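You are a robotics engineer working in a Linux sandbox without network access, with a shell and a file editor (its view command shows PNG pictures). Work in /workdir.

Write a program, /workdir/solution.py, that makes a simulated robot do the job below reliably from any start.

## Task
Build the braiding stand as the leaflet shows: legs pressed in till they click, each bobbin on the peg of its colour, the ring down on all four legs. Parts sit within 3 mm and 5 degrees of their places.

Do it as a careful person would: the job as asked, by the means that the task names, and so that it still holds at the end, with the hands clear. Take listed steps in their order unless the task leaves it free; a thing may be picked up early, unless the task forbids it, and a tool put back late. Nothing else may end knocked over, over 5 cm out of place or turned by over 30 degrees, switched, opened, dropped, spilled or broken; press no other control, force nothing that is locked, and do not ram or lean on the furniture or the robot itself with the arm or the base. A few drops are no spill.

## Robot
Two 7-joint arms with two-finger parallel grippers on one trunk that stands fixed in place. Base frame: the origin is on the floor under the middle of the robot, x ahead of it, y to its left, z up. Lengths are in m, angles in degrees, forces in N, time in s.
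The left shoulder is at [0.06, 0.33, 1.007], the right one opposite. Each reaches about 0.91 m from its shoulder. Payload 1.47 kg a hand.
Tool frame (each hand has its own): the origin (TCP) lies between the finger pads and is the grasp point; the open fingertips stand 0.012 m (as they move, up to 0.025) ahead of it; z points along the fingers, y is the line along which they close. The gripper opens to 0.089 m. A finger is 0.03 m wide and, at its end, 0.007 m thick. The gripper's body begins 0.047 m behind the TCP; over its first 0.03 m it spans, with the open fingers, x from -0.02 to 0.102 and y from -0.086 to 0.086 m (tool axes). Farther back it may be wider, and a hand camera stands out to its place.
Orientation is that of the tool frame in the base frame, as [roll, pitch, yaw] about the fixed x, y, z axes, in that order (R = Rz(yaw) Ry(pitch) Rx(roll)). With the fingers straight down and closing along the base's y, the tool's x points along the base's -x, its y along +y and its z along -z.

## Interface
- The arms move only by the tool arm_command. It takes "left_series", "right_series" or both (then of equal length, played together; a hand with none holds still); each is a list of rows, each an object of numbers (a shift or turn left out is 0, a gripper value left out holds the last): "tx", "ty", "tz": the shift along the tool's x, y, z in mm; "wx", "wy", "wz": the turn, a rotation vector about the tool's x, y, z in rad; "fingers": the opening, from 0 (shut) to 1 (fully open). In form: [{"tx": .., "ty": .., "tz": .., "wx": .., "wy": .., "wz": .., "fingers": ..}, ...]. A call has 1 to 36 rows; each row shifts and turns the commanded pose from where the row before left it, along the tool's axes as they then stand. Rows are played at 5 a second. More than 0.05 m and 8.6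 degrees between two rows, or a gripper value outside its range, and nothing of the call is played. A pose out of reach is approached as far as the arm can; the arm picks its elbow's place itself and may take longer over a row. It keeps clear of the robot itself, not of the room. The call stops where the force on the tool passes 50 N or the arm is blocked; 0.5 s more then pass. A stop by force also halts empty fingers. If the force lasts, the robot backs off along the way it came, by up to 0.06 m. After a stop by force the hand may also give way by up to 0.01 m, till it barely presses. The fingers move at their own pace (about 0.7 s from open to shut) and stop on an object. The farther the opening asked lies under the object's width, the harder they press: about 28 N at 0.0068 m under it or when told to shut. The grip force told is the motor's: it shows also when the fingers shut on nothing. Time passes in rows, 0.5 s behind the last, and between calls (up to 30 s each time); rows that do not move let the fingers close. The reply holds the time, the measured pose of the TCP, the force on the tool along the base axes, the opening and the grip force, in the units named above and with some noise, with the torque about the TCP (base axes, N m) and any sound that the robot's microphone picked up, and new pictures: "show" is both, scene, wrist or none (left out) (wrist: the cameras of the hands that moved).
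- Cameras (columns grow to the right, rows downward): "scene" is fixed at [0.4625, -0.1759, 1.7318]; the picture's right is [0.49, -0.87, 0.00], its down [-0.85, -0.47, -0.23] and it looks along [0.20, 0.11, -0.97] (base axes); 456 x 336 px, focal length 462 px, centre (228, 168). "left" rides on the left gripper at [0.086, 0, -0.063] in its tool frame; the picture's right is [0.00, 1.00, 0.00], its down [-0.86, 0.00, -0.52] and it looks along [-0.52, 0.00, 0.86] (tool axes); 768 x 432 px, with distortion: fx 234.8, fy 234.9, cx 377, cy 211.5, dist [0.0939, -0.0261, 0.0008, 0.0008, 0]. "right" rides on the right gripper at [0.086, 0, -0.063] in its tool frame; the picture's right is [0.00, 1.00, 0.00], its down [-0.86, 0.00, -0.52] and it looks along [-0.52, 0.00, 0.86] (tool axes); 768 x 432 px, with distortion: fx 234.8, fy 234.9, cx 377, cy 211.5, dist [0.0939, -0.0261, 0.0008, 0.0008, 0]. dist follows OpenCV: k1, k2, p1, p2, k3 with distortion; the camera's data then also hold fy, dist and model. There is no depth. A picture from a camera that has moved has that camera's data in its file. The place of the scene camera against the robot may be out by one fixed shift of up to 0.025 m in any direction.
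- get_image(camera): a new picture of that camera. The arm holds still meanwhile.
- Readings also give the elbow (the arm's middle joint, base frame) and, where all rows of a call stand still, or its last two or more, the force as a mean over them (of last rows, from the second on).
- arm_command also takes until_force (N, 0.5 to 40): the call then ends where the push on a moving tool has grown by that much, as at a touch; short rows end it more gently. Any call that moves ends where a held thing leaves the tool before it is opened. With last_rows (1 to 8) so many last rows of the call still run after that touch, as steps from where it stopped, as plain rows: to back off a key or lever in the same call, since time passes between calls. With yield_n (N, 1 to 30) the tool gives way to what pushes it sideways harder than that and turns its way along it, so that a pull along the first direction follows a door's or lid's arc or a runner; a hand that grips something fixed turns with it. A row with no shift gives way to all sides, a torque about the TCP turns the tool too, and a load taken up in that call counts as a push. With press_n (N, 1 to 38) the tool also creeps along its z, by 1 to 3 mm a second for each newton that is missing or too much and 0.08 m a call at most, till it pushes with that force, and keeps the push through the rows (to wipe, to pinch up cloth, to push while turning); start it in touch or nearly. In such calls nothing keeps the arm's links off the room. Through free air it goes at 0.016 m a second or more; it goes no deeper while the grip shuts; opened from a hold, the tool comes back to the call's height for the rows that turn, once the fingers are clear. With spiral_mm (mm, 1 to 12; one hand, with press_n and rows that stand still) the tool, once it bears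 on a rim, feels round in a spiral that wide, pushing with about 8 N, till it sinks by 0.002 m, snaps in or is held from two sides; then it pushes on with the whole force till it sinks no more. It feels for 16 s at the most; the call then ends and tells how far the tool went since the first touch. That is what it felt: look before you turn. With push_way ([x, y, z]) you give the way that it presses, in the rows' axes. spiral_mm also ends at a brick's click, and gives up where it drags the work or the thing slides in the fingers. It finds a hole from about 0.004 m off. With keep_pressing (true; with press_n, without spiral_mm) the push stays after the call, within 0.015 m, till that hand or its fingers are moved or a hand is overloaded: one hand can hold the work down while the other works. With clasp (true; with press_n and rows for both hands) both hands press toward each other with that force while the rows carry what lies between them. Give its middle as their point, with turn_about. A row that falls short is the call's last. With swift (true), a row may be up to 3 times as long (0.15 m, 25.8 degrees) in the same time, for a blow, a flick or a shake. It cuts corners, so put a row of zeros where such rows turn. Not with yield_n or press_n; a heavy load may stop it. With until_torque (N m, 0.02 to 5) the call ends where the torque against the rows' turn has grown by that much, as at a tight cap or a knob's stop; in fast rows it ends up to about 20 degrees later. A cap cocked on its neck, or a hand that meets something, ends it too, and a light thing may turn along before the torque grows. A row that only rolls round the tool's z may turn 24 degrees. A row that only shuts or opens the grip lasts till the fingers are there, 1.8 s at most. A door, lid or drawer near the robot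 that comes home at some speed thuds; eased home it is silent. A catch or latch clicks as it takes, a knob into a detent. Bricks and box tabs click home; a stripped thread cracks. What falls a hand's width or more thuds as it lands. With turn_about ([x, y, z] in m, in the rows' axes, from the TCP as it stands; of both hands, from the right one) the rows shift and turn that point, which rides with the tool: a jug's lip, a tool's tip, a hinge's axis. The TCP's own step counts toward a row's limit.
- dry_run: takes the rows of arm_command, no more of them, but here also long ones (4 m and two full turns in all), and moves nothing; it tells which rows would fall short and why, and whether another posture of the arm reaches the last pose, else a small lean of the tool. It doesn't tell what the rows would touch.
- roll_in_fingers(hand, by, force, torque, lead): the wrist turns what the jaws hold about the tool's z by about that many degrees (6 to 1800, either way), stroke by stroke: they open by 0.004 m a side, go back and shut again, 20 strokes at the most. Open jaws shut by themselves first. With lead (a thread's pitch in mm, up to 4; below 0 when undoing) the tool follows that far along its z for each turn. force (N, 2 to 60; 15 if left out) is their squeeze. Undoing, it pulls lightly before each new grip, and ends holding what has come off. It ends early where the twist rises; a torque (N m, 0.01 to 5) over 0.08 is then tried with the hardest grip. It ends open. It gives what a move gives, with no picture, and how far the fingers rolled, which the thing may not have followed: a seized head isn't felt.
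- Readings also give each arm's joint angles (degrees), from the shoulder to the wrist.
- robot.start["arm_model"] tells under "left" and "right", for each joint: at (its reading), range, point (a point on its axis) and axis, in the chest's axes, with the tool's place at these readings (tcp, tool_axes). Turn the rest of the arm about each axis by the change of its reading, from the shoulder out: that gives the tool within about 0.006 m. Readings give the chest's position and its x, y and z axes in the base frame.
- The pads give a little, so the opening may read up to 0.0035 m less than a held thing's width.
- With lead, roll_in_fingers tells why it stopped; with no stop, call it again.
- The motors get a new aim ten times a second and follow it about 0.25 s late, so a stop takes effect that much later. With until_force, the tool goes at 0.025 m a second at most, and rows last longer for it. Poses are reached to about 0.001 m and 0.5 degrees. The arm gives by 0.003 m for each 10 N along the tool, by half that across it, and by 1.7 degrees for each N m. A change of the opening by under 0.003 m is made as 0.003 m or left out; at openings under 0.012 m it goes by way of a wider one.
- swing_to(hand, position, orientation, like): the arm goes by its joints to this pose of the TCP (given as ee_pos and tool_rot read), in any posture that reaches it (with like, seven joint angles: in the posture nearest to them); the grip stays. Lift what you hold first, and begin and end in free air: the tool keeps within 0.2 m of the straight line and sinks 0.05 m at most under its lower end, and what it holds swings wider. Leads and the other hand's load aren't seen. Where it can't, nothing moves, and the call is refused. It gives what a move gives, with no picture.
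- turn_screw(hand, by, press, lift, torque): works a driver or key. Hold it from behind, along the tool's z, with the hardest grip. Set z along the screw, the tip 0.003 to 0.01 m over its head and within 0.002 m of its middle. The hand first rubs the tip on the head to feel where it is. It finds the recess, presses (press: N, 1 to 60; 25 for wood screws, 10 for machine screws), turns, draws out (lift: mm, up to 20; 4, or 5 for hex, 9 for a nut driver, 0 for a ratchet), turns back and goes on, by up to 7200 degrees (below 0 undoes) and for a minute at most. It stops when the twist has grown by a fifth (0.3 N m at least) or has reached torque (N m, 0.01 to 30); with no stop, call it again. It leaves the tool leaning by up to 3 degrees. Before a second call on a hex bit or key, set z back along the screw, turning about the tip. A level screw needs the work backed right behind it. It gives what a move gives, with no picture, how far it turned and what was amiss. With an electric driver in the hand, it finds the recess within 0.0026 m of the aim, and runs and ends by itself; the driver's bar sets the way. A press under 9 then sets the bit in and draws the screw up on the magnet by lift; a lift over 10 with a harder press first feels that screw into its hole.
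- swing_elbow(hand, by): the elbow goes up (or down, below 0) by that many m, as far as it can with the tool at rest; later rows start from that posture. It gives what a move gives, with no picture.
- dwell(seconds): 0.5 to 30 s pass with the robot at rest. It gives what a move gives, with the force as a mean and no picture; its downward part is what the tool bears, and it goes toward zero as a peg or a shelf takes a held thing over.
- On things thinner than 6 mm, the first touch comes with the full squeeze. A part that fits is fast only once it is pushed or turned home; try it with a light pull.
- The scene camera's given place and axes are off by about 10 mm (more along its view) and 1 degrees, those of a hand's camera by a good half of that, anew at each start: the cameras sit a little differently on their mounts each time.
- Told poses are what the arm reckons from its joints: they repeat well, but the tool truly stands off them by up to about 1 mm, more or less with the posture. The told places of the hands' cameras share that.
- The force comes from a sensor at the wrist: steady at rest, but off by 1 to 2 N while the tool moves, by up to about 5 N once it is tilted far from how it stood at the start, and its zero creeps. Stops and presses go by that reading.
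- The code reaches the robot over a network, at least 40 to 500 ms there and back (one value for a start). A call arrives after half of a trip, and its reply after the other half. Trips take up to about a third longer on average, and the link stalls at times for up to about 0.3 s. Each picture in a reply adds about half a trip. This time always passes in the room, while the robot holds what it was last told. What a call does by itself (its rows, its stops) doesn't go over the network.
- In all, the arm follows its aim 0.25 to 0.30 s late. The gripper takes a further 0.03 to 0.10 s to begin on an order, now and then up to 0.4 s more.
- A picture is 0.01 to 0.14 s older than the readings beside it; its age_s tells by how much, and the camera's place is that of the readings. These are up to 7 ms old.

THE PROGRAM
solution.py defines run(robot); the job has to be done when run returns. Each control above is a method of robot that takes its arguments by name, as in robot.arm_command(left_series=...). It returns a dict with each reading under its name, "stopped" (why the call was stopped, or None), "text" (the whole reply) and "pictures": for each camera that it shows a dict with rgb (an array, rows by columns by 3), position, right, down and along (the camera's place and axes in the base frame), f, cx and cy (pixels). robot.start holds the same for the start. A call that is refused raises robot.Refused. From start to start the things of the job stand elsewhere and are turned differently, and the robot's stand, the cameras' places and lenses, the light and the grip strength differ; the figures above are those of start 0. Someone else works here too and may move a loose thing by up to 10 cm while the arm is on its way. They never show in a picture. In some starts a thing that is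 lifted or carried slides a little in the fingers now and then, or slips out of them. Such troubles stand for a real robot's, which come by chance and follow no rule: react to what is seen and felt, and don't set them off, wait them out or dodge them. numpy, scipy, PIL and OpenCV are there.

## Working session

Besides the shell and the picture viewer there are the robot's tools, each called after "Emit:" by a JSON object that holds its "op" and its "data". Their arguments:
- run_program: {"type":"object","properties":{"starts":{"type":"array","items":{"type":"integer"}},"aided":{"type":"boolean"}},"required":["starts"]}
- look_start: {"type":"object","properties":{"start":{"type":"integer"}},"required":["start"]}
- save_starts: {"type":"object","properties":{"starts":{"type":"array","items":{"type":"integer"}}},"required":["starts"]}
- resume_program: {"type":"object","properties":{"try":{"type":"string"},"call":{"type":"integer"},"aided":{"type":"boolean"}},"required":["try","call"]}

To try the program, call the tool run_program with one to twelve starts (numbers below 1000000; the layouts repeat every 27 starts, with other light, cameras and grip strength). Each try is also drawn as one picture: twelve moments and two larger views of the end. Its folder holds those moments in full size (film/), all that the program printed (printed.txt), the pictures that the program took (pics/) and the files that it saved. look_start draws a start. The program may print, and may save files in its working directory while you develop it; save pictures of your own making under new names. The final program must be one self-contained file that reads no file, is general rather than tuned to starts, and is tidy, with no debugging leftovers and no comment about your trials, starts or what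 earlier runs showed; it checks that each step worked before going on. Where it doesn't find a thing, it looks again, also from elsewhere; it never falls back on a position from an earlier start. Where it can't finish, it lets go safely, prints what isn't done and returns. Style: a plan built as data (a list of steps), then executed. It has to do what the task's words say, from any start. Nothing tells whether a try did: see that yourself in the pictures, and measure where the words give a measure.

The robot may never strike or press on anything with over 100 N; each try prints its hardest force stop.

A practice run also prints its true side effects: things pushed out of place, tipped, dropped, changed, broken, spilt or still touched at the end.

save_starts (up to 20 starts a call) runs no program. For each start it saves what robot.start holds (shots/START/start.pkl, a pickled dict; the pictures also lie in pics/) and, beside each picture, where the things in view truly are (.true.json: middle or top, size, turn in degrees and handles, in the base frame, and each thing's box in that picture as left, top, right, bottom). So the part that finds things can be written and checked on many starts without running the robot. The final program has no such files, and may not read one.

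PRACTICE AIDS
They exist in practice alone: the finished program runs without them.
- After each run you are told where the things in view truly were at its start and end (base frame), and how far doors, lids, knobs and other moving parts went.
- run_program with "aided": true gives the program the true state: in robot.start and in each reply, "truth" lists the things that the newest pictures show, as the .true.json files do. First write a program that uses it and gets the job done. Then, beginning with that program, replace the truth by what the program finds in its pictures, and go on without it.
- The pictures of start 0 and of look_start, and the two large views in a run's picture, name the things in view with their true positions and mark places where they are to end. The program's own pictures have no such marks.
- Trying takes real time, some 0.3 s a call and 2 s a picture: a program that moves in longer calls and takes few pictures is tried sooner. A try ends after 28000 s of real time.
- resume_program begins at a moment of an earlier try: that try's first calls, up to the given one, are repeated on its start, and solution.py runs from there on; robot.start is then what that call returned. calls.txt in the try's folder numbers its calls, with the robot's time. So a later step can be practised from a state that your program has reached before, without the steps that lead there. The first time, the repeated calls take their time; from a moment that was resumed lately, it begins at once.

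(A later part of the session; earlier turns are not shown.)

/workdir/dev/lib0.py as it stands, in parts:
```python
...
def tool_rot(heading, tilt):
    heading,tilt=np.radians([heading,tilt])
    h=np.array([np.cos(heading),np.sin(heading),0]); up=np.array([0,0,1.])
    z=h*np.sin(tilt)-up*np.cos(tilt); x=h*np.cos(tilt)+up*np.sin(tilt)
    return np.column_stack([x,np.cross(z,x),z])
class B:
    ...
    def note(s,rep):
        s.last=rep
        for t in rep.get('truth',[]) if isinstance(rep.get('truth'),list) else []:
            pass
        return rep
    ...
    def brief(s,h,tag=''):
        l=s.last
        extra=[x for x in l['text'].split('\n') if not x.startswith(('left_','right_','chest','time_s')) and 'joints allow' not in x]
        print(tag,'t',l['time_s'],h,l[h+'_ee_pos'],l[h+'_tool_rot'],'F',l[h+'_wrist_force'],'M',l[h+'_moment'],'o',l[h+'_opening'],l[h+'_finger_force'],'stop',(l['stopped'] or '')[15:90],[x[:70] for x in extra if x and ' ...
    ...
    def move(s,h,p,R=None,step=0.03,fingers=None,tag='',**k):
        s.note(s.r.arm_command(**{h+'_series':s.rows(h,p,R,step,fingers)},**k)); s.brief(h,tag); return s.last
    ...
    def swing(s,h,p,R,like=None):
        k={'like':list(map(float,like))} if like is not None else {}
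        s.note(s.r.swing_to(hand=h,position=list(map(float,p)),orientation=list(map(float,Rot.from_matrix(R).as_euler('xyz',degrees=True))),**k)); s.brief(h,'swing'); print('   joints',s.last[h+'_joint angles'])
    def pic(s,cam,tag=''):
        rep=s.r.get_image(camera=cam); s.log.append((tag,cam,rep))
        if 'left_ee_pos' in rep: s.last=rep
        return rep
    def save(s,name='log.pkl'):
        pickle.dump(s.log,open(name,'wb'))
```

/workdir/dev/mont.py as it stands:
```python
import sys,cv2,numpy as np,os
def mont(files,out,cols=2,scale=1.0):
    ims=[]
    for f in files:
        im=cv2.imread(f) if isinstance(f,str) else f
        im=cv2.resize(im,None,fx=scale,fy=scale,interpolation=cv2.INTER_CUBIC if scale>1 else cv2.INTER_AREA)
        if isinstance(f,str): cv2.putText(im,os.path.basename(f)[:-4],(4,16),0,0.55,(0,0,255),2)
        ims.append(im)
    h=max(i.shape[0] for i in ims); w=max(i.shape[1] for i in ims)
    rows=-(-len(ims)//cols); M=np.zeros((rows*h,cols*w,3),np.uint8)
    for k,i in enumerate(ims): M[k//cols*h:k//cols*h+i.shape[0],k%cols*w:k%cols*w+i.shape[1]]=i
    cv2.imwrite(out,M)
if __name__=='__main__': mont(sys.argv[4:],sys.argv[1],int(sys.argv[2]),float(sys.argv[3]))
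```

```bash
cd /workdir/runs/006_start2; grep -vE '^ t |^swing|joints' printed.txt | head -30 | cut -c1-700 | sed 's/ stop  \[\]//'; ls pics | grep png | tr '\n' ' '; ls -l --time-style=full-iso . | cut -c30-
```

```text
{'stopped': None, 'text': 'every row is in reach', 'every row is in reach': '', 'truth': [{'name': 'braiding stand base', 'centre': [0.72, -0.044, 0.763], 'size': [0.2, 0.2, 0.046], 'yaw': -89.0, 'tilt': 0, 'foot_top_z': [0.74, 0.786]}, {'name': 'braiding bobbin', 'centre': [0.69, 0.089, 0.771], 'size': [0.036, 0.036, 0.04], 'yaw': 10.0, 'tilt': 0, 'foot_top_z': [0.751, 0.791]}, {'name': 'braiding bobbin', 'centre': [0.506, -0.062, 0.76], 'size': [0.036, 0.036, 0.04], 'yaw': 83.0, 'tilt': 0, 'foot_top_z': [0.74, 0.78]}, {'name': 'braiding bobbin', 'centre': [0.748, 0.09, 0.771], 'size': [0.036, 0.036, 0.04], 'yaw': 61.0, 'tilt': 0, 'foot_top_z': [0.751, 0.791]}, {'name': 'braiding bobbin', '
{'stopped': None, 'text': 'every row is in reach', 'every row is in reach': '', 'truth': [{'name': 'braiding stand base', 'centre': [0.72, -0.044, 0.763], 'size': [0.2, 0.2, 0.046], 'yaw': -89.0, 'tilt': 0, 'foot_top_z': [0.74, 0.786]}, {'name': 'braiding bobbin', 'centre': [0.69, 0.089, 0.771], 'size': [0.036, 0.036, 0.04], 'yaw': 10.0, 'tilt': 0, 'foot_top_z': [0.751, 0.791]}, {'name': 'braiding bobbin', 'centre': [0.506, -0.062, 0.76], 'size': [0.036, 0.036, 0.04], 'yaw': 83.0, 'tilt': 0, 'foot_top_z': [0.74, 0.78]}, {'name': 'braiding bobbin', 'centre': [0.748, 0.09, 0.771], 'size': [0.036, 0.036, 0.04], 'yaw': 61.0, 'tilt': 0, 'foot_top_z': [0.751, 0.791]}, {'name': 'braiding bobbin', '
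=== bobbin (1, 1)
grip t 158.1 left [0.6284, 0.0889, 0.7791] [179.9, -45.3, -14.9] F [0.6, -0.3, 2.1] M [0.05, 0.02, 0.06] o 0.0356 27.8
seat [0.7915 0.0346 0.7915]
    [([0.69, 0.089, 0.771], 10.0, 0), ([0.506, -0.062, 0.76], 83.0, 0), ([0.748, 0.089, 0.771], 61.0, 0), ([0.793, 0.032, 0.811], -94.0, 0)]
touch t 170.4 left [0.7919, 0.0344, 0.7923] [-179.9, -44.7, -69.8] F [0.8, -1.3, -0.4] M [0.02, 0.05, -0.04] o 0.0356 28.1 stop 11 (left hand): the force on the tool changed by as much as was asked; the  []
grip t 171.7 left [0.7919, 0.0344, 0.7923] [-179.9, -44.7, -69.8] F [0.8, -1.1, -0.8] M [0.03, 0.04, -0.03] o 0.0476 0.1
    [([0.69, 0.089, 0.771], 10.0, 0), ([0.506, -0.062, 0.76], 83.0, 0), ([0.748, 0.089, 0.771], 61.0, 0), ([0.793, 0.031, 0.784], -94.0, 0)]
=== bobbin (-1, 1)
grip t 181.5 left [0.6868, 0.0892, 0.7796] [-180.0, -40.4, -15.2] F [0.7, -1.8, 1.6] M [-0.02, -0.06, 0.03] o 0.0356 28.2
seat [0.6419 0.0308 0.7918]
    [([0.645, 0.028, 0.812], -4.0, 0), ([0.506, -0.062, 0.76], 83.0, 0), ([0.747, 0.089, 0.771], 61.0, 0), ([0.793, 0.031, 0.784], -94.0, 0)]
touch t 190.9 left [0.6416, 0.03, 0.7928] [180.0, -40.0, -30.2] F [-0.1, -1.4, -0.5] M [-0.03, -0.02, 0.02] o 0.0356 27.6 stop 11 (left hand): the force on the tool changed by as much as was asked; the  []
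grip t 192.0 left [0.6421, 0.0309, 0.7925] [180.0, -40.0, -30.2] F [0.6, -0.8, -0.8] M [0.05, -0.01, 0.05] o 0.0476 0.1
    [([0.645, 0.029, 0.784], -4.0, 0), ([0.506, -0.062, 0.76], 83.0, 0), ([0.747, 0.089, 0.771], 61.0, 0), ([0.793, 0.031, 0.784], -94.0, 0)]
=== bobbin (-1, -1)
grip t 206.3 right [0.5039, -0.0642, 0.7687] [-180.0, -34.8, 25.0] F [0.0, 0.2, -0.3] M [-0.04, 0.0, -0.01] o 0.036 27.5
seat [ 0.6448 -0.1247  0.7921]
    [([0.645, 0.029, 0.784], -4.0, 0), ([0.646, -0.124, 0.812], 92.0, 0), ([0.747, 0.089, 0.771], 61.0, 0), ([0.793, 0.031, 0.784], -94.0, 0)]
touch t 215.4 right [0.6453, -0.1259, 0.8146] [-179.9, -35.0, 30.3] F [0.5, 0.0, -0.3] M [0.0, 0.01, 0.01] o 0.0356 27.7 stop 4 (right hand): the force on the tool changed by as much as was asked; the  []
spiral t 222.5 right [0.6451, -0.1204, 0.7927] [179.9, -35.4, 30.2] F [0.2, -0.2, 0.0] M [0.02, 0.01, 0.02] o 0.0356 27.5 stop 5 (right hand): it sank and bears again, or is held from two sides; the com ['the right tool went since the first touch: [-0.0002, 0.0052, -0.022]']
grip t 223.5 right [0.6451, -0.1205, 0.7926] [179.9, -35.4, 30.2] F [0.3, -0.2, -0.6] M [0.04, 0.0, 0.03] o 0.0476 0.2
    [([0.645, 0.029, 0.784], -4.0, 0), ([0.646, -0.119, 0.784], 92.0, 0), ([0.747, 0.089, 0.771], 61.0, 0), ([0.793, 0.03, 0.784], -95.0, 0)]
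=== ring
grip t 234.7 right [0.6368, -0.4176, 0.7964] [-179.9, -25.1, 7.9] F [0.6, 0.5, -0.2] M [-0.13, 0.0, 0.02] o 0.0548 27.6
    [([0.633, -0.366, 0.919], -84.0, 1)]
seat [ 0.7178 -0.1     0.8785]
    [([0.716, -0.044, 0.874], -88.0, 0)]
touch t 244.7 right [0.7188, -0.0995, 0.9034] [-179.5, -25.4, 1.0] F [-0.5, 0.0, 0.4] M [-0.03, 0.05, 0.0] o 0.0512 26.9 stop 3 (right hand): the force on the tool changed by as much as was asked; the  []
132_right.png 139_left.png 141_left.png 146_left.png 147_scene.png 151_left.png 156_left.png 158_left.png 160_left.png 165_left.png 166_scene.png 170_left.png 175_left.png 178_right.png 180_right.png 185_right.png 186_scene.png 190_right.png 196_right.png 198_right.png 200_right.png 205_right.png 206_scene.png 208_right.png 212_right.png 214_right.png 217_right.png 220_right.png 
4197 1970-01-01 00:00:00.000000000 +0000 calls.txt
4096 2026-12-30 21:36:40.550254308 +0000 film
5060 1970-01-01 00:00:00.000000000 +0000 film.png
7559 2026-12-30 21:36:30.434253939 +0000 log.pkl
4096 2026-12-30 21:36:30.406828203 +0000 pics
3061 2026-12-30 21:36:30.418253938 +0000 printed.txt
5698 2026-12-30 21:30:51.357129522 +0000 solution.py
```

```bash
cd /workdir/runs/006_start2; P=pics; python3 ../../dev/mont.py ../../v/a.png 2 1 $P/141_left.png $P/151_left.png $P/190_right.png $P/200_right.png $P/205_right.png $P/208_right.png $P/212_right.png $P/220_right.png
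```

```text
(no output)
```

View /workdir/v/a.png

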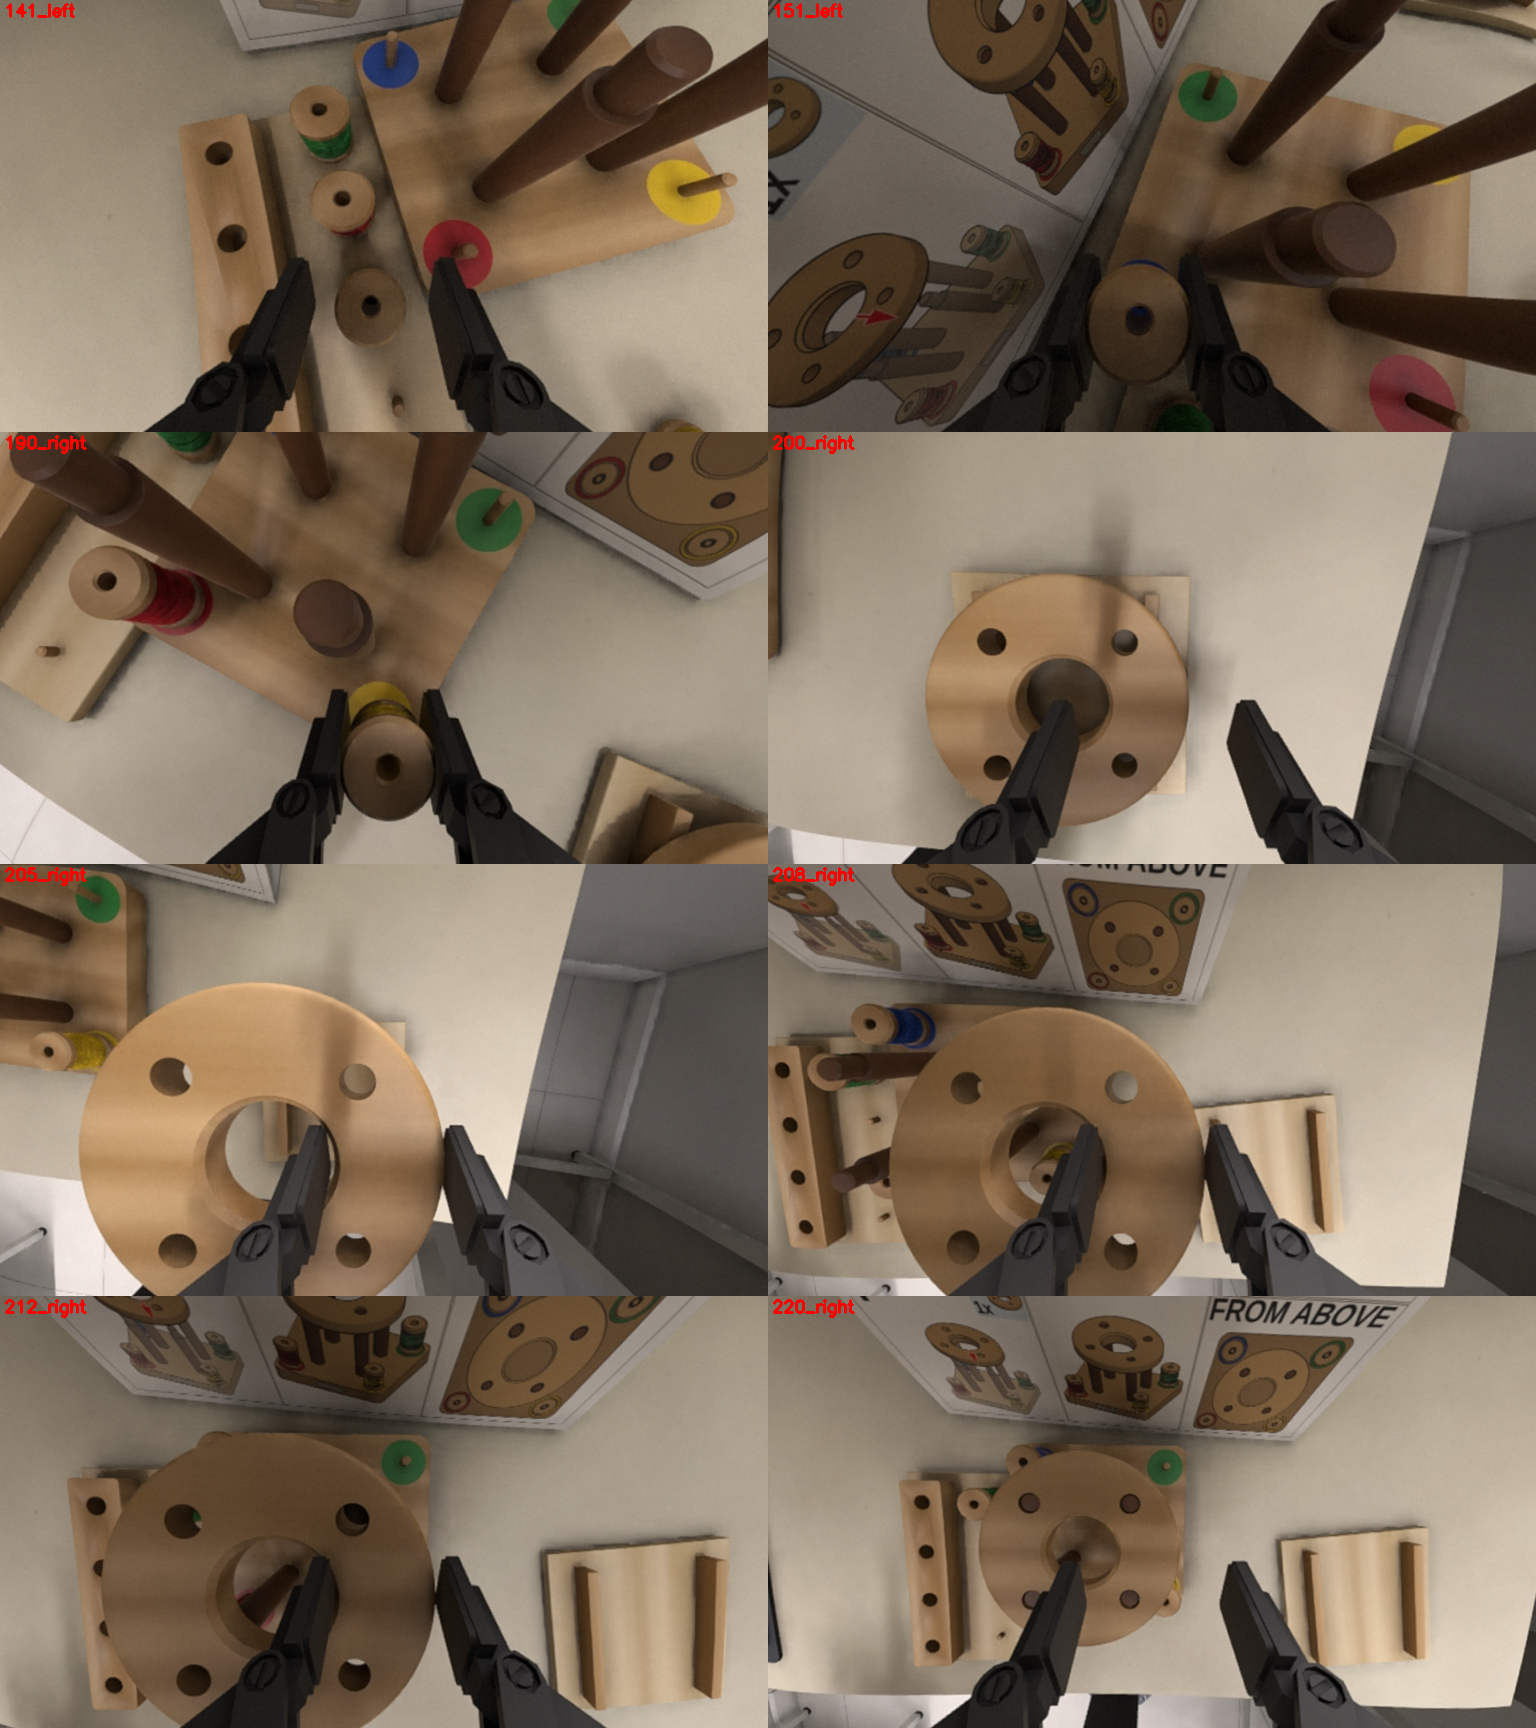

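```bash
cd /workdir/dev && cat > e4.py <<'EOF'
SH={'left':np.array([.06,.33,1.007]),'right':np.array([.06,-.33,1.007])}
def stretch(h,p,R):
    d=p-0.2467*R[:,2]-SH[h]; a=d@R[:,2]
    return np.hypot(a,np.sqrt(d@d-a*a)-0.076)
def run(robot):
    b=B(robot)
    c=np.array([t for t in robot.start['truth'] if t['name']=='braiding stand base'][0]['centre'])
    park={'left':([0.46,0.36,1.02],tool_rot(-5,35)),'right':([0.46,-0.36,1.02],tool_rot(5,35))}
    for h in ['right','left']: b.swing(h,*park[h],[0,0,0,110,0,40,0])
    for h,s in [('left',1),('right',-1)]:
        b.pic(h,'park')
        for dx,dy,z,hd,t in [(-0.04,0.24,0.97,-5,25),(0,0.29,0.95,-65,55),(-0.03,0.07,0.92,-45,25),(-0.14,0.08,0.94,5,52)]:
            p=np.array([c[0]+dx,c[1]+s*dy,z]); R=tool_rot(s*hd,t)
            while stretch(h,p,R)>0.63: p[:2]+=0.01*(SH[h]-p)[:2]
            rows=b.rows(h,p,R,0.04)+[{}]*2
            b.note(robot.arm_command(**{h+'_series':rows})); b.brief(h); print(p,b.last[h+'_joint angles'],b.last[h+'_elbow'])
            b.pic(h,'survey')
        b.move(h,*park[h],step=0.045)
    print(robot.dry_run(left_series=[{'tz':100},{'tx':500},{'wz':3.0},{'wz':2.5}])['text'])
    print(robot.dry_run(left_series=[{'wz':3.0},{'wz':2.5}])['text'])
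    b.save()
EOF
cat lib0.py e4.py > ../solution.py
```

```text
(no output)
```

Emit:
{"op": "run_program", "data": {"starts": [1,5,6,12,13,17,18,21,22,23,24,19], "aided": true}}

```text
start 1: the program ran to its end; ended at 35 s after 24 calls; force stops 0; side effects: none; picture: runs/007_start1/film.png
truly, at the start (base frame, m): braiding stand base middle [0.662, -0.104, 0.763], turned -95.0 degrees; braiding bobbin middle [0.689, 0.086, 0.771], turned 10.0 degrees; braiding bobbin middle [0.52, -0.12, 0.76], turned -177.0 degrees; braiding bobbin middle [0.583, 0.21, 0.764], turned -72.0 degrees; braiding bobbin middle [0.631, 0.086, 0.771], turned -40.0 degrees; braiding ring middle [0.647, -0.324, 0.776], turned -85.0 degrees; stand leg middle [0.573, 0.156, 0.813], turned -90.0 degrees; stand leg middle [0.631, 0.156, 0.813], turned -90.0 degrees; stand leg middle [0.689, 0.156, 0.813], turned -90.0 degrees; stand leg middle [0.747, 0.156, 0.813], turned -90.0 degrees; leg board middle [0.66, 0.12, 0.755], turned -90.0 degrees; spool pack middle [0.572, 0.425, 0.759], turned -95.0 degrees; spool pack middle [0.66, 0.425, 0.759], turned -84.0 degrees; spool pack middle [0.572, 0.519, 0.759], turned -86.0 degrees
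truly, at the end (base frame, m): braiding stand base middle [0.662, -0.104, 0.763], turned -95.0 degrees; braiding bobbin middle [0.689, 0.086, 0.771], turned 10.0 degrees; braiding bobbin middle [0.52, -0.12, 0.76], turned -177.0 degrees; braiding bobbin middle [0.583, 0.21, 0.764], turned -72.0 degrees; braiding bobbin middle [0.631, 0.086, 0.771], turned -40.0 degrees; braiding ring middle [0.647, -0.324, 0.776], turned -85.0 degrees; stand leg middle [0.573, 0.156, 0.813], turned -90.0 degrees; stand leg middle [0.631, 0.156, 0.813], turned -90.0 degrees; stand leg middle [0.689, 0.156, 0.813], turned -90.0 degrees; stand leg middle [0.747, 0.156, 0.813], turned -90.0 degrees; spool pack middle [0.572, 0.425, 0.759], turned -95.0 degrees; spool pack middle [0.572, 0.519, 0.759], turned -86.0 degrees; ring rest middle [0.647, -0.324, 0.753], turned -85.0 degrees; spool pack middle [0.66, 0.425, 0.759], turned -84.0 degrees; calculator middle [0.3, -0.58, 0.81], turned 174.0 degrees; mat middle [0.66, 0.472, 0.742], turned -90.0 degrees
.7, 35.0, -39.0]
swing t 5.9 left [0.4599, 0.3598, 1.0201] [179.9, -35.1, -4.6] F [0.1, 0.0, 0.2] M [0.0, 0.03, -0.01] o 0.0888 0.1 stop  []
   joints [-29.0, -40.7, 21.8, 153.7, 38.7, 35.1, -38.8]
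 t 9.1 left [0.6207, 0.1347, 0.9695] [-179.7, -24.9, -5.4] F [0.3, 0.2, 0.2] M [-0.02, 0.05, -0.02] o 0.0888 0.0 stop  []
[0.622 0.136 0.97 ] [-99.6, -18.2, 116.6, 114.6, 16.9, 33.6, 4.0] [0.125, 0.225, 1.2779]
 t 12.2 left [0.6618, 0.1869, 0.9497] [-180.0, -55.2, -64.9] F [-0.1, -0.1, 0.3] M [0.04, 0.0, 0.02] o 0.0888 0.1 stop  []
[0.662 0.186 0.95 ] [-147.4, -22.9, 142.5, 109.0, 83.1, 61.6, -116.3] [0.206, 0.2749, 1.2608]
 t 14.6 left [0.6312, -0.0344, 0.9196] [-179.9, -25.1, -45.0] F [0.1, -0.1, 0.0] M [0.0, 0.01, 0.0] o 0.0888 0.0 stop  []
[ 0.632 -0.034  0.92 ] [-111.7, -36.3, 134.2, 94.4, 47.8, 41.5, -42.9] [0.1701, 0.1549, 1.2222]
 t 17.5 left [0.5223, -0.0235, 0.9412] [-179.7, -51.6, 4.6] F [0.5, 0.1, 0.4] M [-0.01, 0.08, -0.01] o 0.0888 0.2 stop  []
[ 0.522 -0.024  0.94 ] [-56.8, -62.0, 97.1, 125.1, 48.5, 18.8, 25.5] [-0.04, 0.0821, 1.1389]
 t 21.2 left [0.4607, 0.3597, 1.0187] [179.8, -35.5, -5.0] F [0.0, 0.1, 0.3] M [-0.01, 0.02, -0.01] o 0.0888 0.1 stop  []
 t 23.4 right [0.6217, -0.3437, 0.9692] [-179.7, -24.9, 4.9] F [0.0, 0.1, -0.2] M [-0.02, -0.03, -0.01] o 0.0888 0.1 stop  []
[ 0.622 -0.344  0.97 ] [-41.4, 3.4, 39.7, 122.9, 2.4, 29.8, -9.1] [0.126, -0.3429, 1.2971]
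 t 26.5 right [0.662, -0.3946, 0.9495] [179.8, -54.9, 65.4] F [0.0, 0.6, 0.7] M [-0.14, 0.03, -0.04] o 0.0888 0.0 stop  []
[ 0.662 -0.394  0.95 ] [-62.0, 35.6, 49.3, 99.5, 35.4, 55.3, -105.8] [0.1879, -0.4858, 1.2251]
 t 29.0 right [0.6327, -0.1739, 0.921] [-179.9, -25.1, 44.8] F [0.4, 0.4, 0.0] M [-0.06, 0.04, 0.0] o 0.0888 0.1 stop  []
[ 0.632 -0.174  0.92 ] [-21.1, 16.5, 35.3, 115.9, 8.4, 29.6, -40.1] [0.1872, -0.3469, 1.276]
 t 32.1 right [0.522, -0.1829, 0.9401] [179.8, -52.0, -4.8] F [0.3, -0.4, 0.5] M [0.04, 0.07, 0.03] o 0.0888 0.0 stop  []
[ 0.522 -0.184  0.94 ] [-21.0, -12.4, 37.4, 143.6, -101.9, 11.6, 121.0] [0.0512, -0.2921, 1.302]
 t 34.3 right [0.4591, -0.3593, 1.0195] [-179.6, -34.8, 4.9] F [-0.1, 0.4, 0.5] M [-0.06, 0.02, -0.04] o 0.0888 0.1 stop  []
left hand would fall short: row 2, 3, 4 (row 2: the arm is stretched; short by 0.114 m and 0.0 degrees; no clear posture reaches the last pose from here)
left hand would fall short: row 2 (row 2: joint 7 at its end (1 is at the shoulder); short by 0.002 m and 96.0 degrees; another posture of the arm reaches the last pose)

start 5: the program ran to its end; ended at 34 s after 24 calls; force stops 0; side effects: none; picture: runs/007_start5/film.png
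truly, at the start (base frame, m): braiding stand base middle [0.654, -0.055, 0.763], turned -89.0 degrees; braiding bobbin middle [0.679, 0.136, 0.771], turned 7.0 degrees; braiding bobbin middle [0.543, 0.068, 0.758], turned 178.0 degrees; braiding bobbin middle [0.737, 0.133, 0.771], turned 57.0 degrees; braiding bobbin middle [0.621, 0.139, 0.771], turned -43.0 degrees; braiding ring middle [0.632, -0.271, 0.776], turned -94.0 degrees; stand leg middle [0.567, 0.213, 0.813], turned -93.0 degrees; stand leg middle [0.625, 0.209, 0.813], turned -93.0 degrees; stand leg middle [0.683, 0.206, 0.813], turned -93.0 degrees; stand leg middle [0.741, 0.203, 0.813], turned -93.0 degrees; ring rest middle [0.632, -0.271, 0.753], turned -94.0 degrees; leg board middle [0.652, 0.172, 0.755], turned -93.0 degrees; spool pack middle [0.572, 0.475, 0.759], turned -95.0 degrees
truly, at the end (base frame, m): braiding stand base middle [0.654, -0.055, 0.763], turned -89.0 degrees; braiding bobbin middle [0.679, 0.136, 0.771], turned 7.0 degrees; braiding bobbin middle [0.543, 0.068, 0.758], turned 178.0 degrees; braiding bobbin middle [0.737, 0.133, 0.771], turned 57.0 degrees; braiding bobbin middle [0.621, 0.139, 0.771], turned -43.0 degrees; braiding ring middle [0.632, -0.271, 0.776], turned -94.0 degrees; stand leg middle [0.567, 0.213, 0.813], turned -93.0 degrees; stand leg middle [0.625, 0.209, 0.813], turned -93.0 degrees; stand leg middle [0.683, 0.206, 0.813], turned -93.0 degrees; stand leg middle [0.741, 0.203, 0.813], turned -93.0 degrees; spool pack middle [0.572, 0.475, 0.759], turned -95.0 degrees; calculator middle [0.3, -0.53, 0.81], turned 174.0 degrees; ring rest middle [0.632, -0.271, 0.753], turned -94.0 degrees; spool pack middle [0.66, 0.475, 0.759], turned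 -84.0 degrees; spool pack middle [0.572, 0.569, 0.759], turned -86.0 degrees; rubber stamp middle [0.33, -0.65, 0.839], turned -172.0 degrees
-28.6, -40.3, 21.1, 153.5, 38.3, 35.3, -39.1]
swing t 6.2 left [0.4599, 0.3599, 1.0201] [179.9, -35.1, -4.8] F [0.7, 0.8, -0.4] M [-0.11, 0.1, -0.07] o 0.0887 0.1 stop  []
   joints [-28.4, -40.5, 21.2, 153.7, 38.4, 35.0, -38.8]
 t 8.8 left [0.6142, 0.1852, 0.9694] [-179.9, -24.8, -5.3] F [0.3, 0.4, -0.5] M [-0.06, 0.06, -0.02] o 0.0887 0.1 stop  []
[0.614 0.185 0.97 ] [-47.4, 11.2, 65.2, 119.1, -26.3, 33.9, 29.0] [0.148, 0.355, 1.29]
 t 11.9 left [0.6533, 0.2349, 0.9502] [-179.9, -55.1, -65.0] F [2.1, 1.2, -0.2] M [-0.1, 0.17, -0.28] o 0.0887 0.0 stop  []
[0.654 0.235 0.95 ] [-72.3, 69.3, 85.1, 114.9, -31.5, 31.8, -52.0] [0.1939, 0.577, 1.106]
 t 14.4 left [0.6244, 0.0149, 0.9196] [-179.9, -25.1, -44.9] F [0.9, 0.6, -0.4] M [-0.09, 0.11, -0.05] o 0.0887 0.1 stop  []
[0.624 0.015 0.92 ] [-20.1, 34.6, 55.0, 103.8, -35.3, 34.1, 4.7] [0.2549, 0.355, 1.231]
 t 17.3 left [0.5139, 0.0244, 0.94] [-179.9, -52.0, 4.5] F [1.4, 0.6, -0.9] M [-0.06, 0.12, -0.08] o 0.0887 0.1 stop  []
[0.514 0.025 0.94 ] [10.9, 3.9, 32.2, 130.2, -83.7, 37.5, 114.4] [0.1178, 0.29, 1.2959]
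 t 19.9 left [0.4577, 0.3603, 1.0201] [179.9, -34.8, -4.4] F [0.7, 0.6, -0.4] M [-0.1, 0.1, -0.06] o 0.0887 0.1 stop  []
 t 22.2 right [0.614, -0.2958, 0.971] [180.0, -25.1, 4.6] F [0.0, -0.2, -0.1] M [0.02, 0.0, 0.02] o 0.0887 0.1 stop  []
[ 0.614 -0.295  0.97 ] [-43.8, 1.6, 47.4, 124.6, -1.3, 29.2, -0.3] [0.118, -0.3319, 1.299]
 t 25.3 right [0.6543, -0.345, 0.9496] [-180.0, -55.1, 65.2] F [0.0, -0.1, -0.1] M [0.01, 0.0, 0.02] o 0.0887 0.1 stop  []
[ 0.654 -0.345  0.95 ] [-63.7, 33.3, 55.4, 106.5, 37.3, 49.0, -105.0] [0.181, -0.477, 1.2359]
 t 27.8 right [0.6241, -0.1253, 0.9199] [179.6, -25.0, 45.0] F [0.2, -0.2, 0.3] M [0.01, 0.03, 0.03] o 0.0887 0.1 stop  []
[ 0.624 -0.125  0.92 ] [-14.6, 17.1, 34.0, 115.6, 3.9, 27.7, -31.7] [0.191, -0.3339, 1.2741]
 t 30.9 right [0.514, -0.1353, 0.9402] [-179.8, -51.8, -4.9] F [0.0, -0.1, 0.1] M [0.01, 0.01, 0.03] o 0.0887 0.1 stop  []
[ 0.514 -0.135  0.94 ] [11.9, -8.3, 14.5, 142.7, -93.6, 22.5, 116.0] [0.0649, -0.315, 1.304]
 t 33.8 right [0.4606, -0.3592, 1.0206] [180.0, -35.1, 5.1] F [0.1, -0.2, 0.1] M [0.02, 0.01, 0.03] o 0.0887 0.0 stop  []
left hand would fall short: row 2, 3, 4 (row 2: the arm is stretched; short by 0.112 m and 0.0 degrees; no clear posture reaches the last pose from here)
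left hand would fall short: row 2 (row 2: joint 7 at its end (1 is at the shoulder); short by 0.0 m and 96.0 degrees; another posture of the arm reaches the last pose)

start 6: the program ran to its end; ended at 36 s after 24 calls; force stops 0; side effects: none; picture: runs/007_start6/film.png
truly, at the start (base frame, m): braiding stand base middle [0.657, -0.157, 0.763], turned -95.0 degrees; braiding bobbin middle [0.689, 0.036, 0.771], turned 10.0 degrees; braiding bobbin middle [0.734, 0.177, 0.76], turned -131.0 degrees; braiding bobbin middle [0.744, -0.037, 0.758], turned 173.0 degrees; braiding bobbin middle [0.631, 0.036, 0.771], turned -40.0 degrees; braiding ring middle [0.633, -0.395, 0.776], turned -86.0 degrees; stand leg middle [0.573, 0.106, 0.813], turned -90.0 degrees; stand leg middle [0.631, 0.106, 0.813], turned -90.0 degrees; stand leg middle [0.689, 0.106, 0.813], turned -90.0 degrees; stand leg middle [0.747, 0.106, 0.813], turned -90.0 degrees; spool pack middle [0.572, 0.375, 0.759], turned -95.0 degrees; leg board middle [0.66, 0.07, 0.755], turned -90.0 degrees; spool pack middle [0.66, 0.375, 0.759], turned -84.0 degrees; spool pack middle [0.572, 0.469, 0.759], turned -86.0 degrees; mat middle [0.66, 0.422, 0.742], turned -90.0 degrees; spool pack middle [0.66, 0.469, 0.759], turned -92.0 degrees
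truly, at the end (base frame, m): braiding stand base middle [0.657, -0.157, 0.763], turned -95.0 degrees; braiding bobbin middle [0.689, 0.036, 0.771], turned 10.0 degrees; braiding bobbin middle [0.734, 0.177, 0.76], turned -131.0 degrees; braiding bobbin middle [0.744, -0.037, 0.758], turned 173.0 degrees; braiding bobbin middle [0.631, 0.036, 0.771], turned -40.0 degrees; braiding ring middle [0.633, -0.395, 0.776], turned -86.0 degrees; stand leg middle [0.573, 0.106, 0.813], turned -90.0 degrees; stand leg middle [0.631, 0.106, 0.813], turned -90.0 degrees; stand leg middle [0.689, 0.106, 0.813], turned -90.0 degrees; stand leg middle [0.747, 0.106, 0.813], turned -90.0 degrees; spool pack middle [0.572, 0.375, 0.759], turned -95.0 degrees; spool pack middle [0.572, 0.469, 0.759], turned -86.0 degrees; ring rest middle [0.633, -0.395, 0.753], turned -86.0 degrees; spool pack middle [0.66, 0.375, 0.759], turned -84.0 degrees; spool pack middle [0.66, 0.469, 0.759], turned -92.0 degrees; mat middle [0.66, 0.422, 0.742], turned -90.0 degrees
 153.7, 38.4, 35.1, -38.8]
swing t 6.0 left [0.4602, 0.3599, 1.0201] [-180.0, -34.8, -4.9] F [0.0, -0.1, -0.1] M [0.0, 0.01, 0.0] o 0.0887 0.0 stop  []
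   joints [-28.8, -40.4, 21.6, 153.5, 38.1, 35.3, -38.6]
 t 9.3 left [0.6167, 0.0823, 0.9705] [-179.9, -25.3, -5.0] F [0.0, 0.0, -0.1] M [0.0, 0.0, 0.0] o 0.0887 0.1 stop  []
[0.617 0.083 0.97 ] [-96.8, -23.0, 117.4, 110.4, 19.1, 35.6, 8.5] [0.1229, 0.1999, 1.2671]
 t 12.7 left [0.6564, 0.1334, 0.95] [179.5, -55.0, -64.8] F [0.1, 0.2, -0.3] M [-0.06, 0.0, -0.01] o 0.0887 0.0 stop  []
[0.657 0.133 0.95 ] [-142.3, -22.1, 144.4, 109.6, 84.8, 56.1, -113.9] [0.1969, 0.263, 1.2618]
 t 15.4 left [0.6276, -0.087, 0.9194] [-179.7, -25.1, -45.0] F [0.0, 0.2, -0.3] M [-0.04, -0.02, 0.0] o 0.0887 0.1 stop  []
[ 0.627 -0.087  0.92 ] [-110.7, -41.3, 135.1, 87.0, 46.9, 43.1, -36.4] [0.1731, 0.136, 1.2031]
 t 18.5 left [0.5172, -0.0768, 0.9403] [179.7, -51.7, 5.0] F [0.3, -0.1, -0.1] M [0.0, 0.03, 0.01] o 0.0887 0.0 stop  []
[ 0.517 -0.077  0.94 ] [-58.4, -66.9, 97.3, 116.6, 45.8, 25.1, 32.8] [-0.038, 0.0711, 1.116]
 t 21.6 left [0.4577, 0.3609, 1.0214] [180.0, -35.3, -4.8] F [0.3, 0.3, 0.2] M [-0.02, 0.04, -0.02] o 0.0887 0.1 stop  []
 t 24.1 right [0.6177, -0.397, 0.971] [-179.7, -25.2, 5.1] F [-0.2, -0.4, -0.4] M [0.05, -0.04, 0.02] o 0.0887 0.0 stop  []
[ 0.617 -0.397  0.97 ] [-40.0, 3.1, 32.2, 122.4, 8.4, 30.8, -19.6] [0.1241, -0.347, 1.297]
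 t 27.4 right [0.6561, -0.4469, 0.9505] [179.8, -54.6, 65.1] F [2.0, -1.0, 0.3] M [0.06, 0.19, 0.26] o 0.0887 0.0 stop  []
[ 0.657 -0.447  0.95 ] [-58.5, 35.2, 39.1, 93.6, 37.9, 63.3, -109.2] [0.194, -0.4851, 1.223]
 t 30.0 right [0.6275, -0.2271, 0.9201] [-179.9, -25.0, 44.8] F [0.7, -0.5, 0.3] M [0.05, 0.11, 0.06] o 0.0887 0.0 stop  []
[ 0.627 -0.227  0.92 ] [-25.4, 13.7, 33.6, 118.2, 15.1, 31.4, -50.3] [0.1742, -0.3519, 1.2811]
 t 33.1 right [0.5169, -0.2371, 0.9401] [179.9, -52.2, -5.0] F [-0.1, -0.3, -1.0] M [0.02, -0.14, 0.02] o 0.0887 0.0 stop  []
[ 0.517 -0.237  0.94 ] [9.1, -2.7, 25.1, 153.2, 64.6, -32.6, -33.3] [0.09, -0.303, 1.3021]
 t 35.8 right [0.4605, -0.36, 1.0192] [-179.9, -35.1, 5.1] F [0.2, -0.4, -0.4] M [0.04, -0.03, 0.02] o 0.0887 0.0 stop  []
left hand would fall short: row 2, 3, 4 (row 2: the arm is stretched; short by 0.111 m and 0.0 degrees; no clear posture reaches the last pose from here)
left hand would fall short: row 2 (row 2: joint 7 at its end (1 is at the shoulder); short by 0.0 m and 96.0 degrees; another posture of the arm reaches the last pose)

start 12: the program ran to its end; ended at 37 s after 24 calls; force stops 0; side effects: none; picture: runs/007_start12/film.png
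truly, at the start (base frame, m): braiding stand base middle [0.675, -0.092, 0.763], turned -93.0 degrees; braiding bobbin middle [0.688, 0.086, 0.771], turned 10.0 degrees; braiding bobbin middle [0.521, 0.034, 0.76], turned -24.0 degrees; braiding bobbin middle [0.81, 0.037, 0.758], turned 58.0 degrees; braiding bobbin middle [0.63, 0.086, 0.771], turned -40.0 degrees; braiding ring middle [0.643, -0.358, 0.776], turned -80.0 degrees; stand leg middle [0.571, 0.156, 0.813], turned -90.0 degrees; stand leg middle [0.629, 0.156, 0.813], turned -90.0 degrees; stand leg middle [0.687, 0.156, 0.813], turned -90.0 degrees; stand leg middle [0.745, 0.157, 0.813], turned -90.0 degrees; spool pack middle [0.572, 0.425, 0.759], turned -95.0 degrees; leg board middle [0.659, 0.12, 0.755], turned -90.0 degrees
truly, at the end (base frame, m): braiding stand base middle [0.675, -0.092, 0.763], turned -93.0 degrees; braiding bobbin middle [0.688, 0.086, 0.771], turned 10.0 degrees; braiding bobbin middle [0.521, 0.034, 0.76], turned -24.0 degrees; braiding bobbin middle [0.81, 0.037, 0.758], turned 58.0 degrees; braiding bobbin middle [0.63, 0.086, 0.771], turned -40.0 degrees; braiding ring middle [0.643, -0.358, 0.776], turned -80.0 degrees; stand leg middle [0.571, 0.156, 0.813], turned -90.0 degrees; stand leg middle [0.629, 0.156, 0.813], turned -90.0 degrees; stand leg middle [0.687, 0.156, 0.813], turned -90.0 degrees; stand leg middle [0.745, 0.157, 0.813], turned -90.0 degrees; spool pack middle [0.572, 0.425, 0.759], turned -95.0 degrees; spool pack middle [0.572, 0.519, 0.759], turned -86.0 degrees; ring rest middle [0.643, -0.358, 0.753], turned -80.0 degrees; spool pack middle [0.66, 0.425, 0.759], turned -84.0 degrees; calculator middle [0.3, -0.58, 0.81], turned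 174.0 degrees; mat middle [0.66, 0.472, 0.742], turned -90.0 degrees
.9, -40.6, 21.6, 153.6, 38.6, 35.3, -39.1]
swing t 6.2 left [0.4597, 0.3604, 1.02] [179.7, -35.0, -4.7] F [0.0, 0.6, 1.4] M [-0.07, 0.11, -0.02] o 0.0888 0.1 stop  []
   joints [-28.6, -40.5, 21.2, 153.7, 38.5, 35.2, -39.0]
 t 9.4 left [0.6346, 0.1469, 0.969] [-179.8, -25.0, -5.3] F [-0.3, 0.3, 1.0] M [-0.04, 0.01, 0.0] o 0.0888 0.0 stop  []
[0.635 0.148 0.97 ] [-37.2, 20.4, 61.5, 110.9, -38.8, 39.8, 39.8] [0.188, 0.3689, 1.2728]
 t 12.8 left [0.6751, 0.1983, 0.9499] [179.9, -55.1, -64.6] F [2.0, 0.6, 2.3] M [0.18, 0.28, -0.23] o 0.0888 0.0 stop  []
[0.675 0.198 0.95 ] [-65.0, 73.2, 85.1, 109.8, -40.3, 31.8, -44.0] [0.226, 0.5632, 1.087]
 t 15.6 left [0.6443, -0.0215, 0.9199] [-179.9, -25.1, -45.2] F [0.6, 0.8, 1.4] M [-0.05, 0.14, -0.05] o 0.0888 0.0 stop  []
[ 0.645 -0.022  0.92 ] [-15.8, 44.4, 58.4, 93.2, -45.8, 41.3, 10.6] [0.288, 0.348, 1.197]
 t 18.8 left [0.5347, -0.0123, 0.94] [-179.7, -51.7, 4.8] F [0.3, 0.3, 1.9] M [-0.06, 0.23, -0.01] o 0.0888 0.1 stop  []
[ 0.535 -0.012  0.94 ] [9.4, 12.8, 37.8, 121.3, -83.8, 44.3, 112.6] [0.159, 0.2811, 1.2831]
 t 21.9 left [0.4607, 0.3603, 1.02] [179.9, -35.3, -5.4] F [-0.2, 0.5, 1.8] M [-0.05, 0.11, -0.02] o 0.0888 0.1 stop  []
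 t 24.5 right [0.6349, -0.3325, 0.9699] [179.6, -25.0, 5.3] F [0.4, -0.3, -0.4] M [0.06, 0.02, 0.02] o 0.0888 0.0 stop  []
[ 0.635 -0.332  0.97 ] [-41.3, 6.4, 41.4, 120.1, -3.8, 30.1, -3.4] [0.1369, -0.3511, 1.294]
 t 27.9 right [0.6751, -0.3815, 0.9494] [-179.4, -55.1, 64.7] F [1.7, -3.4, 1.7] M [0.1, 0.22, 0.34] o 0.0888 0.0 stop  []
[ 0.675 -0.382  0.95 ] [-66.8, 43.6, 60.0, 98.5, 23.5, 50.5, -97.3] [0.1888, -0.515, 1.2009]
 t 30.7 right [0.6457, -0.1624, 0.92] [179.7, -25.3, 44.9] F [0.9, -1.3, 0.4] M [0.17, 0.13, 0.1] o 0.0888 0.1 stop  []
[ 0.645 -0.162  0.92 ] [-21.9, 20.1, 37.7, 112.8, 2.3, 29.4, -34.9] [0.202, -0.3521, 1.268]
 t 34.1 right [0.535, -0.1713, 0.9404] [179.9, -51.9, -5.0] F [0.5, -0.5, -1.1] M [0.05, -0.09, 0.05] o 0.0888 0.0 stop  []
[ 0.535 -0.172  0.94 ] [12.2, -7.0, 7.3, 141.4, -100.3, 18.8, 117.2] [0.0741, -0.3199, 1.304]
 t 36.3 right [0.46, -0.3604, 1.0196] [-179.7, -35.0, 5.3] F [0.7, -0.2, -0.7] M [0.04, 0.03, 0.01] o 0.0888 0.1 stop  []
left hand would fall short: row 2, 3, 4 (row 2: the arm is stretched; short by 0.115 m and 0.0 degrees; no clear posture reaches the last pose from here)
left hand would fall short: row 2 (row 2: joint 7 at its end (1 is at the shoulder); short by 0.0 m and 97.0 degrees; another posture of the arm reaches the last pose)

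start 13: the program ran to its end; ended at 34 s after 24 calls; force stops 0; side effects: none; picture: runs/007_start13/film.png
truly, at the start (base frame, m): braiding stand base middle [0.663, -0.051, 0.763], turned -85.0 degrees; braiding bobbin middle [0.689, 0.136, 0.771], turned 10.0 degrees; braiding bobbin middle [0.507, 0.077, 0.76], turned 83.0 degrees; braiding bobbin middle [0.756, 0.087, 0.765], turned 99.0 degrees; braiding bobbin middle [0.631, 0.136, 0.771], turned -40.0 degrees; braiding ring middle [0.628, -0.304, 0.776], turned -68.0 degrees; stand leg middle [0.573, 0.206, 0.813], turned -90.0 degrees; stand leg middle [0.631, 0.206, 0.813], turned -90.0 degrees; stand leg middle [0.689, 0.206, 0.813], turned -90.0 degrees; stand leg middle [0.747, 0.206, 0.813], turned -90.0 degrees; ring rest middle [0.628, -0.304, 0.753], turned -68.0 degrees; leg board middle [0.66, 0.17, 0.755], turned -90.0 degrees; spool pack middle [0.572, 0.475, 0.759], turned -95.0 degrees
truly, at the end (base frame, m): braiding stand base middle [0.663, -0.051, 0.763], turned -85.0 degrees; braiding bobbin middle [0.689, 0.136, 0.771], turned 10.0 degrees; braiding bobbin middle [0.507, 0.077, 0.76], turned 83.0 degrees; braiding bobbin middle [0.756, 0.087, 0.765], turned 99.0 degrees; braiding bobbin middle [0.631, 0.136, 0.771], turned -40.0 degrees; braiding ring middle [0.628, -0.304, 0.776], turned -68.0 degrees; stand leg middle [0.573, 0.206, 0.813], turned -90.0 degrees; stand leg middle [0.631, 0.206, 0.813], turned -90.0 degrees; stand leg middle [0.689, 0.206, 0.813], turned -90.0 degrees; stand leg middle [0.747, 0.206, 0.813], turned -90.0 degrees; spool pack middle [0.572, 0.475, 0.759], turned -95.0 degrees; calculator middle [0.3, -0.53,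 0.81], turned 174.0 degrees; ring rest middle [0.628, -0.304, 0.753], turned -68.0 degrees; spool pack middle [0.66, 0.475, 0.759], turned -84.0 degrees; spool pack middle [0.572, 0.569, 0.759], turned -86.0 degrees; rubber stamp middle [0.33, -0.65, 0.839], turned -172.0 degrees
-40.6, 21.4, 153.7, 38.4, 35.2, -38.8]
swing t 6.1 left [0.4597, 0.3602, 1.0199] [180.0, -35.0, -4.8] F [0.3, 0.0, -0.5] M [0.0, -0.01, 0.01] o 0.0888 0.1 stop  []
   joints [-28.6, -40.5, 21.3, 153.7, 38.3, 35.1, -38.7]
 t 8.8 left [0.6232, 0.1877, 0.9702] [179.9, -25.0, -5.3] F [0.2, 0.5, -0.5] M [-0.07, 0.0, -0.02] o 0.0888 0.1 stop  []
[0.623 0.189 0.97 ] [-44.7, 12.8, 62.2, 117.4, -27.5, 34.3, 29.1] [0.1561, 0.3589, 1.287]
 t 11.9 left [0.6622, 0.2399, 0.9501] [-179.9, -54.9, -64.9] F [0.2, 0.6, -0.3] M [-0.1, -0.02, -0.03] o 0.0888 0.0 stop  []
[0.663 0.239 0.95 ] [-71.1, 68.8, 84.4, 112.7, -29.8, 32.6, -53.5] [0.199, 0.573, 1.108]
 t 14.3 left [0.6329, 0.019, 0.9206] [180.0, -25.0, -44.8] F [0.2, 0.5, -0.3] M [-0.09, 0.0, -0.01] o 0.0888 0.1 stop  []
[0.633 0.019 0.92 ] [-19.1, 35.0, 53.5, 102.2, -33.5, 34.6, 2.6] [0.257, 0.354, 1.2288]
 t 17.2 left [0.5231, 0.0293, 0.9395] [180.0, -52.0, 4.6] F [0.7, 0.2, -0.9] M [-0.01, -0.04, 0.02] o 0.0888 0.1 stop  []
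[0.523 0.029 0.94 ] [13.6, 4.5, 28.1, 129.5, -84.6, 36.5, 114.3] [0.1222, 0.2901, 1.2949]
 t 20.4 left [0.46, 0.359, 1.0205] [179.9, -35.1, -4.6] F [0.1, 0.4, -0.5] M [-0.06, -0.05, -0.01] o 0.0888 0.1 stop  []
 t 22.6 right [0.6232, -0.2907, 0.9693] [179.9, -24.9, 5.0] F [0.2, 1.4, 0.4] M [-0.16, 0.06, -0.11] o 0.0888 0.1 stop  []
[ 0.623 -0.291  0.97 ] [-43.6, 4.5, 48.0, 122.5, -5.7, 29.7, 3.0] [0.1289, -0.342, 1.296]
 t 25.7 right [0.6632, -0.3413, 0.9499] [-179.8, -55.0, 64.9] F [-0.6, 5.0, 1.5] M [-0.59, 0.0, -0.33] o 0.0888 0.0 stop  []
[ 0.663 -0.341  0.95 ] [-69.3, 41.9, 65.3, 105.9, 24.1, 44.3, -96.1] [0.18, -0.511, 1.2099]
 t 28.2 right [0.6333, -0.1213, 0.9199] [179.6, -25.1, 44.9] F [-0.2, 2.2, 0.8] M [-0.32, 0.0, -0.13] o 0.0888 0.0 stop  []
[ 0.633 -0.121  0.92 ] [-17.0, 19.7, 37.0, 113.4, -0.3, 28.2, -28.6] [0.2008, -0.3399, 1.2691]
 t 31.1 right [0.523, -0.1311, 0.9405] [-179.7, -51.7, -4.7] F [0.5, 3.3, 1.4] M [-0.2, 0.2, -0.42] o 0.0888 0.0 stop  []
[ 0.523 -0.131  0.94 ] [17.2, -6.3, 9.2, 140.8, -94.0, 23.0, 115.5] [0.0761, -0.3158, 1.3039]
 t 33.3 right [0.4583, -0.3594, 1.0195] [-179.8, -35.3, 4.7] F [0.1, 2.4, 0.6] M [-0.24, 0.06, -0.23] o 0.0888 0.0 stop  []
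left hand would fall short: row 2, 3, 4 (row 2: the arm is stretched; short by 0.114 m and 0.0 degrees; no clear posture reaches the last pose from here)
left hand would fall short: row 2 (row 2: joint 7 at its end (1 is at the shoulder); short by 0.0 m and 96.0 degrees; another posture of the arm reaches the last pose)

start 17: the program ran to its end; ended at 35 s after 24 calls; force stops 0; side effects: none; picture: runs/007_start17/film.png
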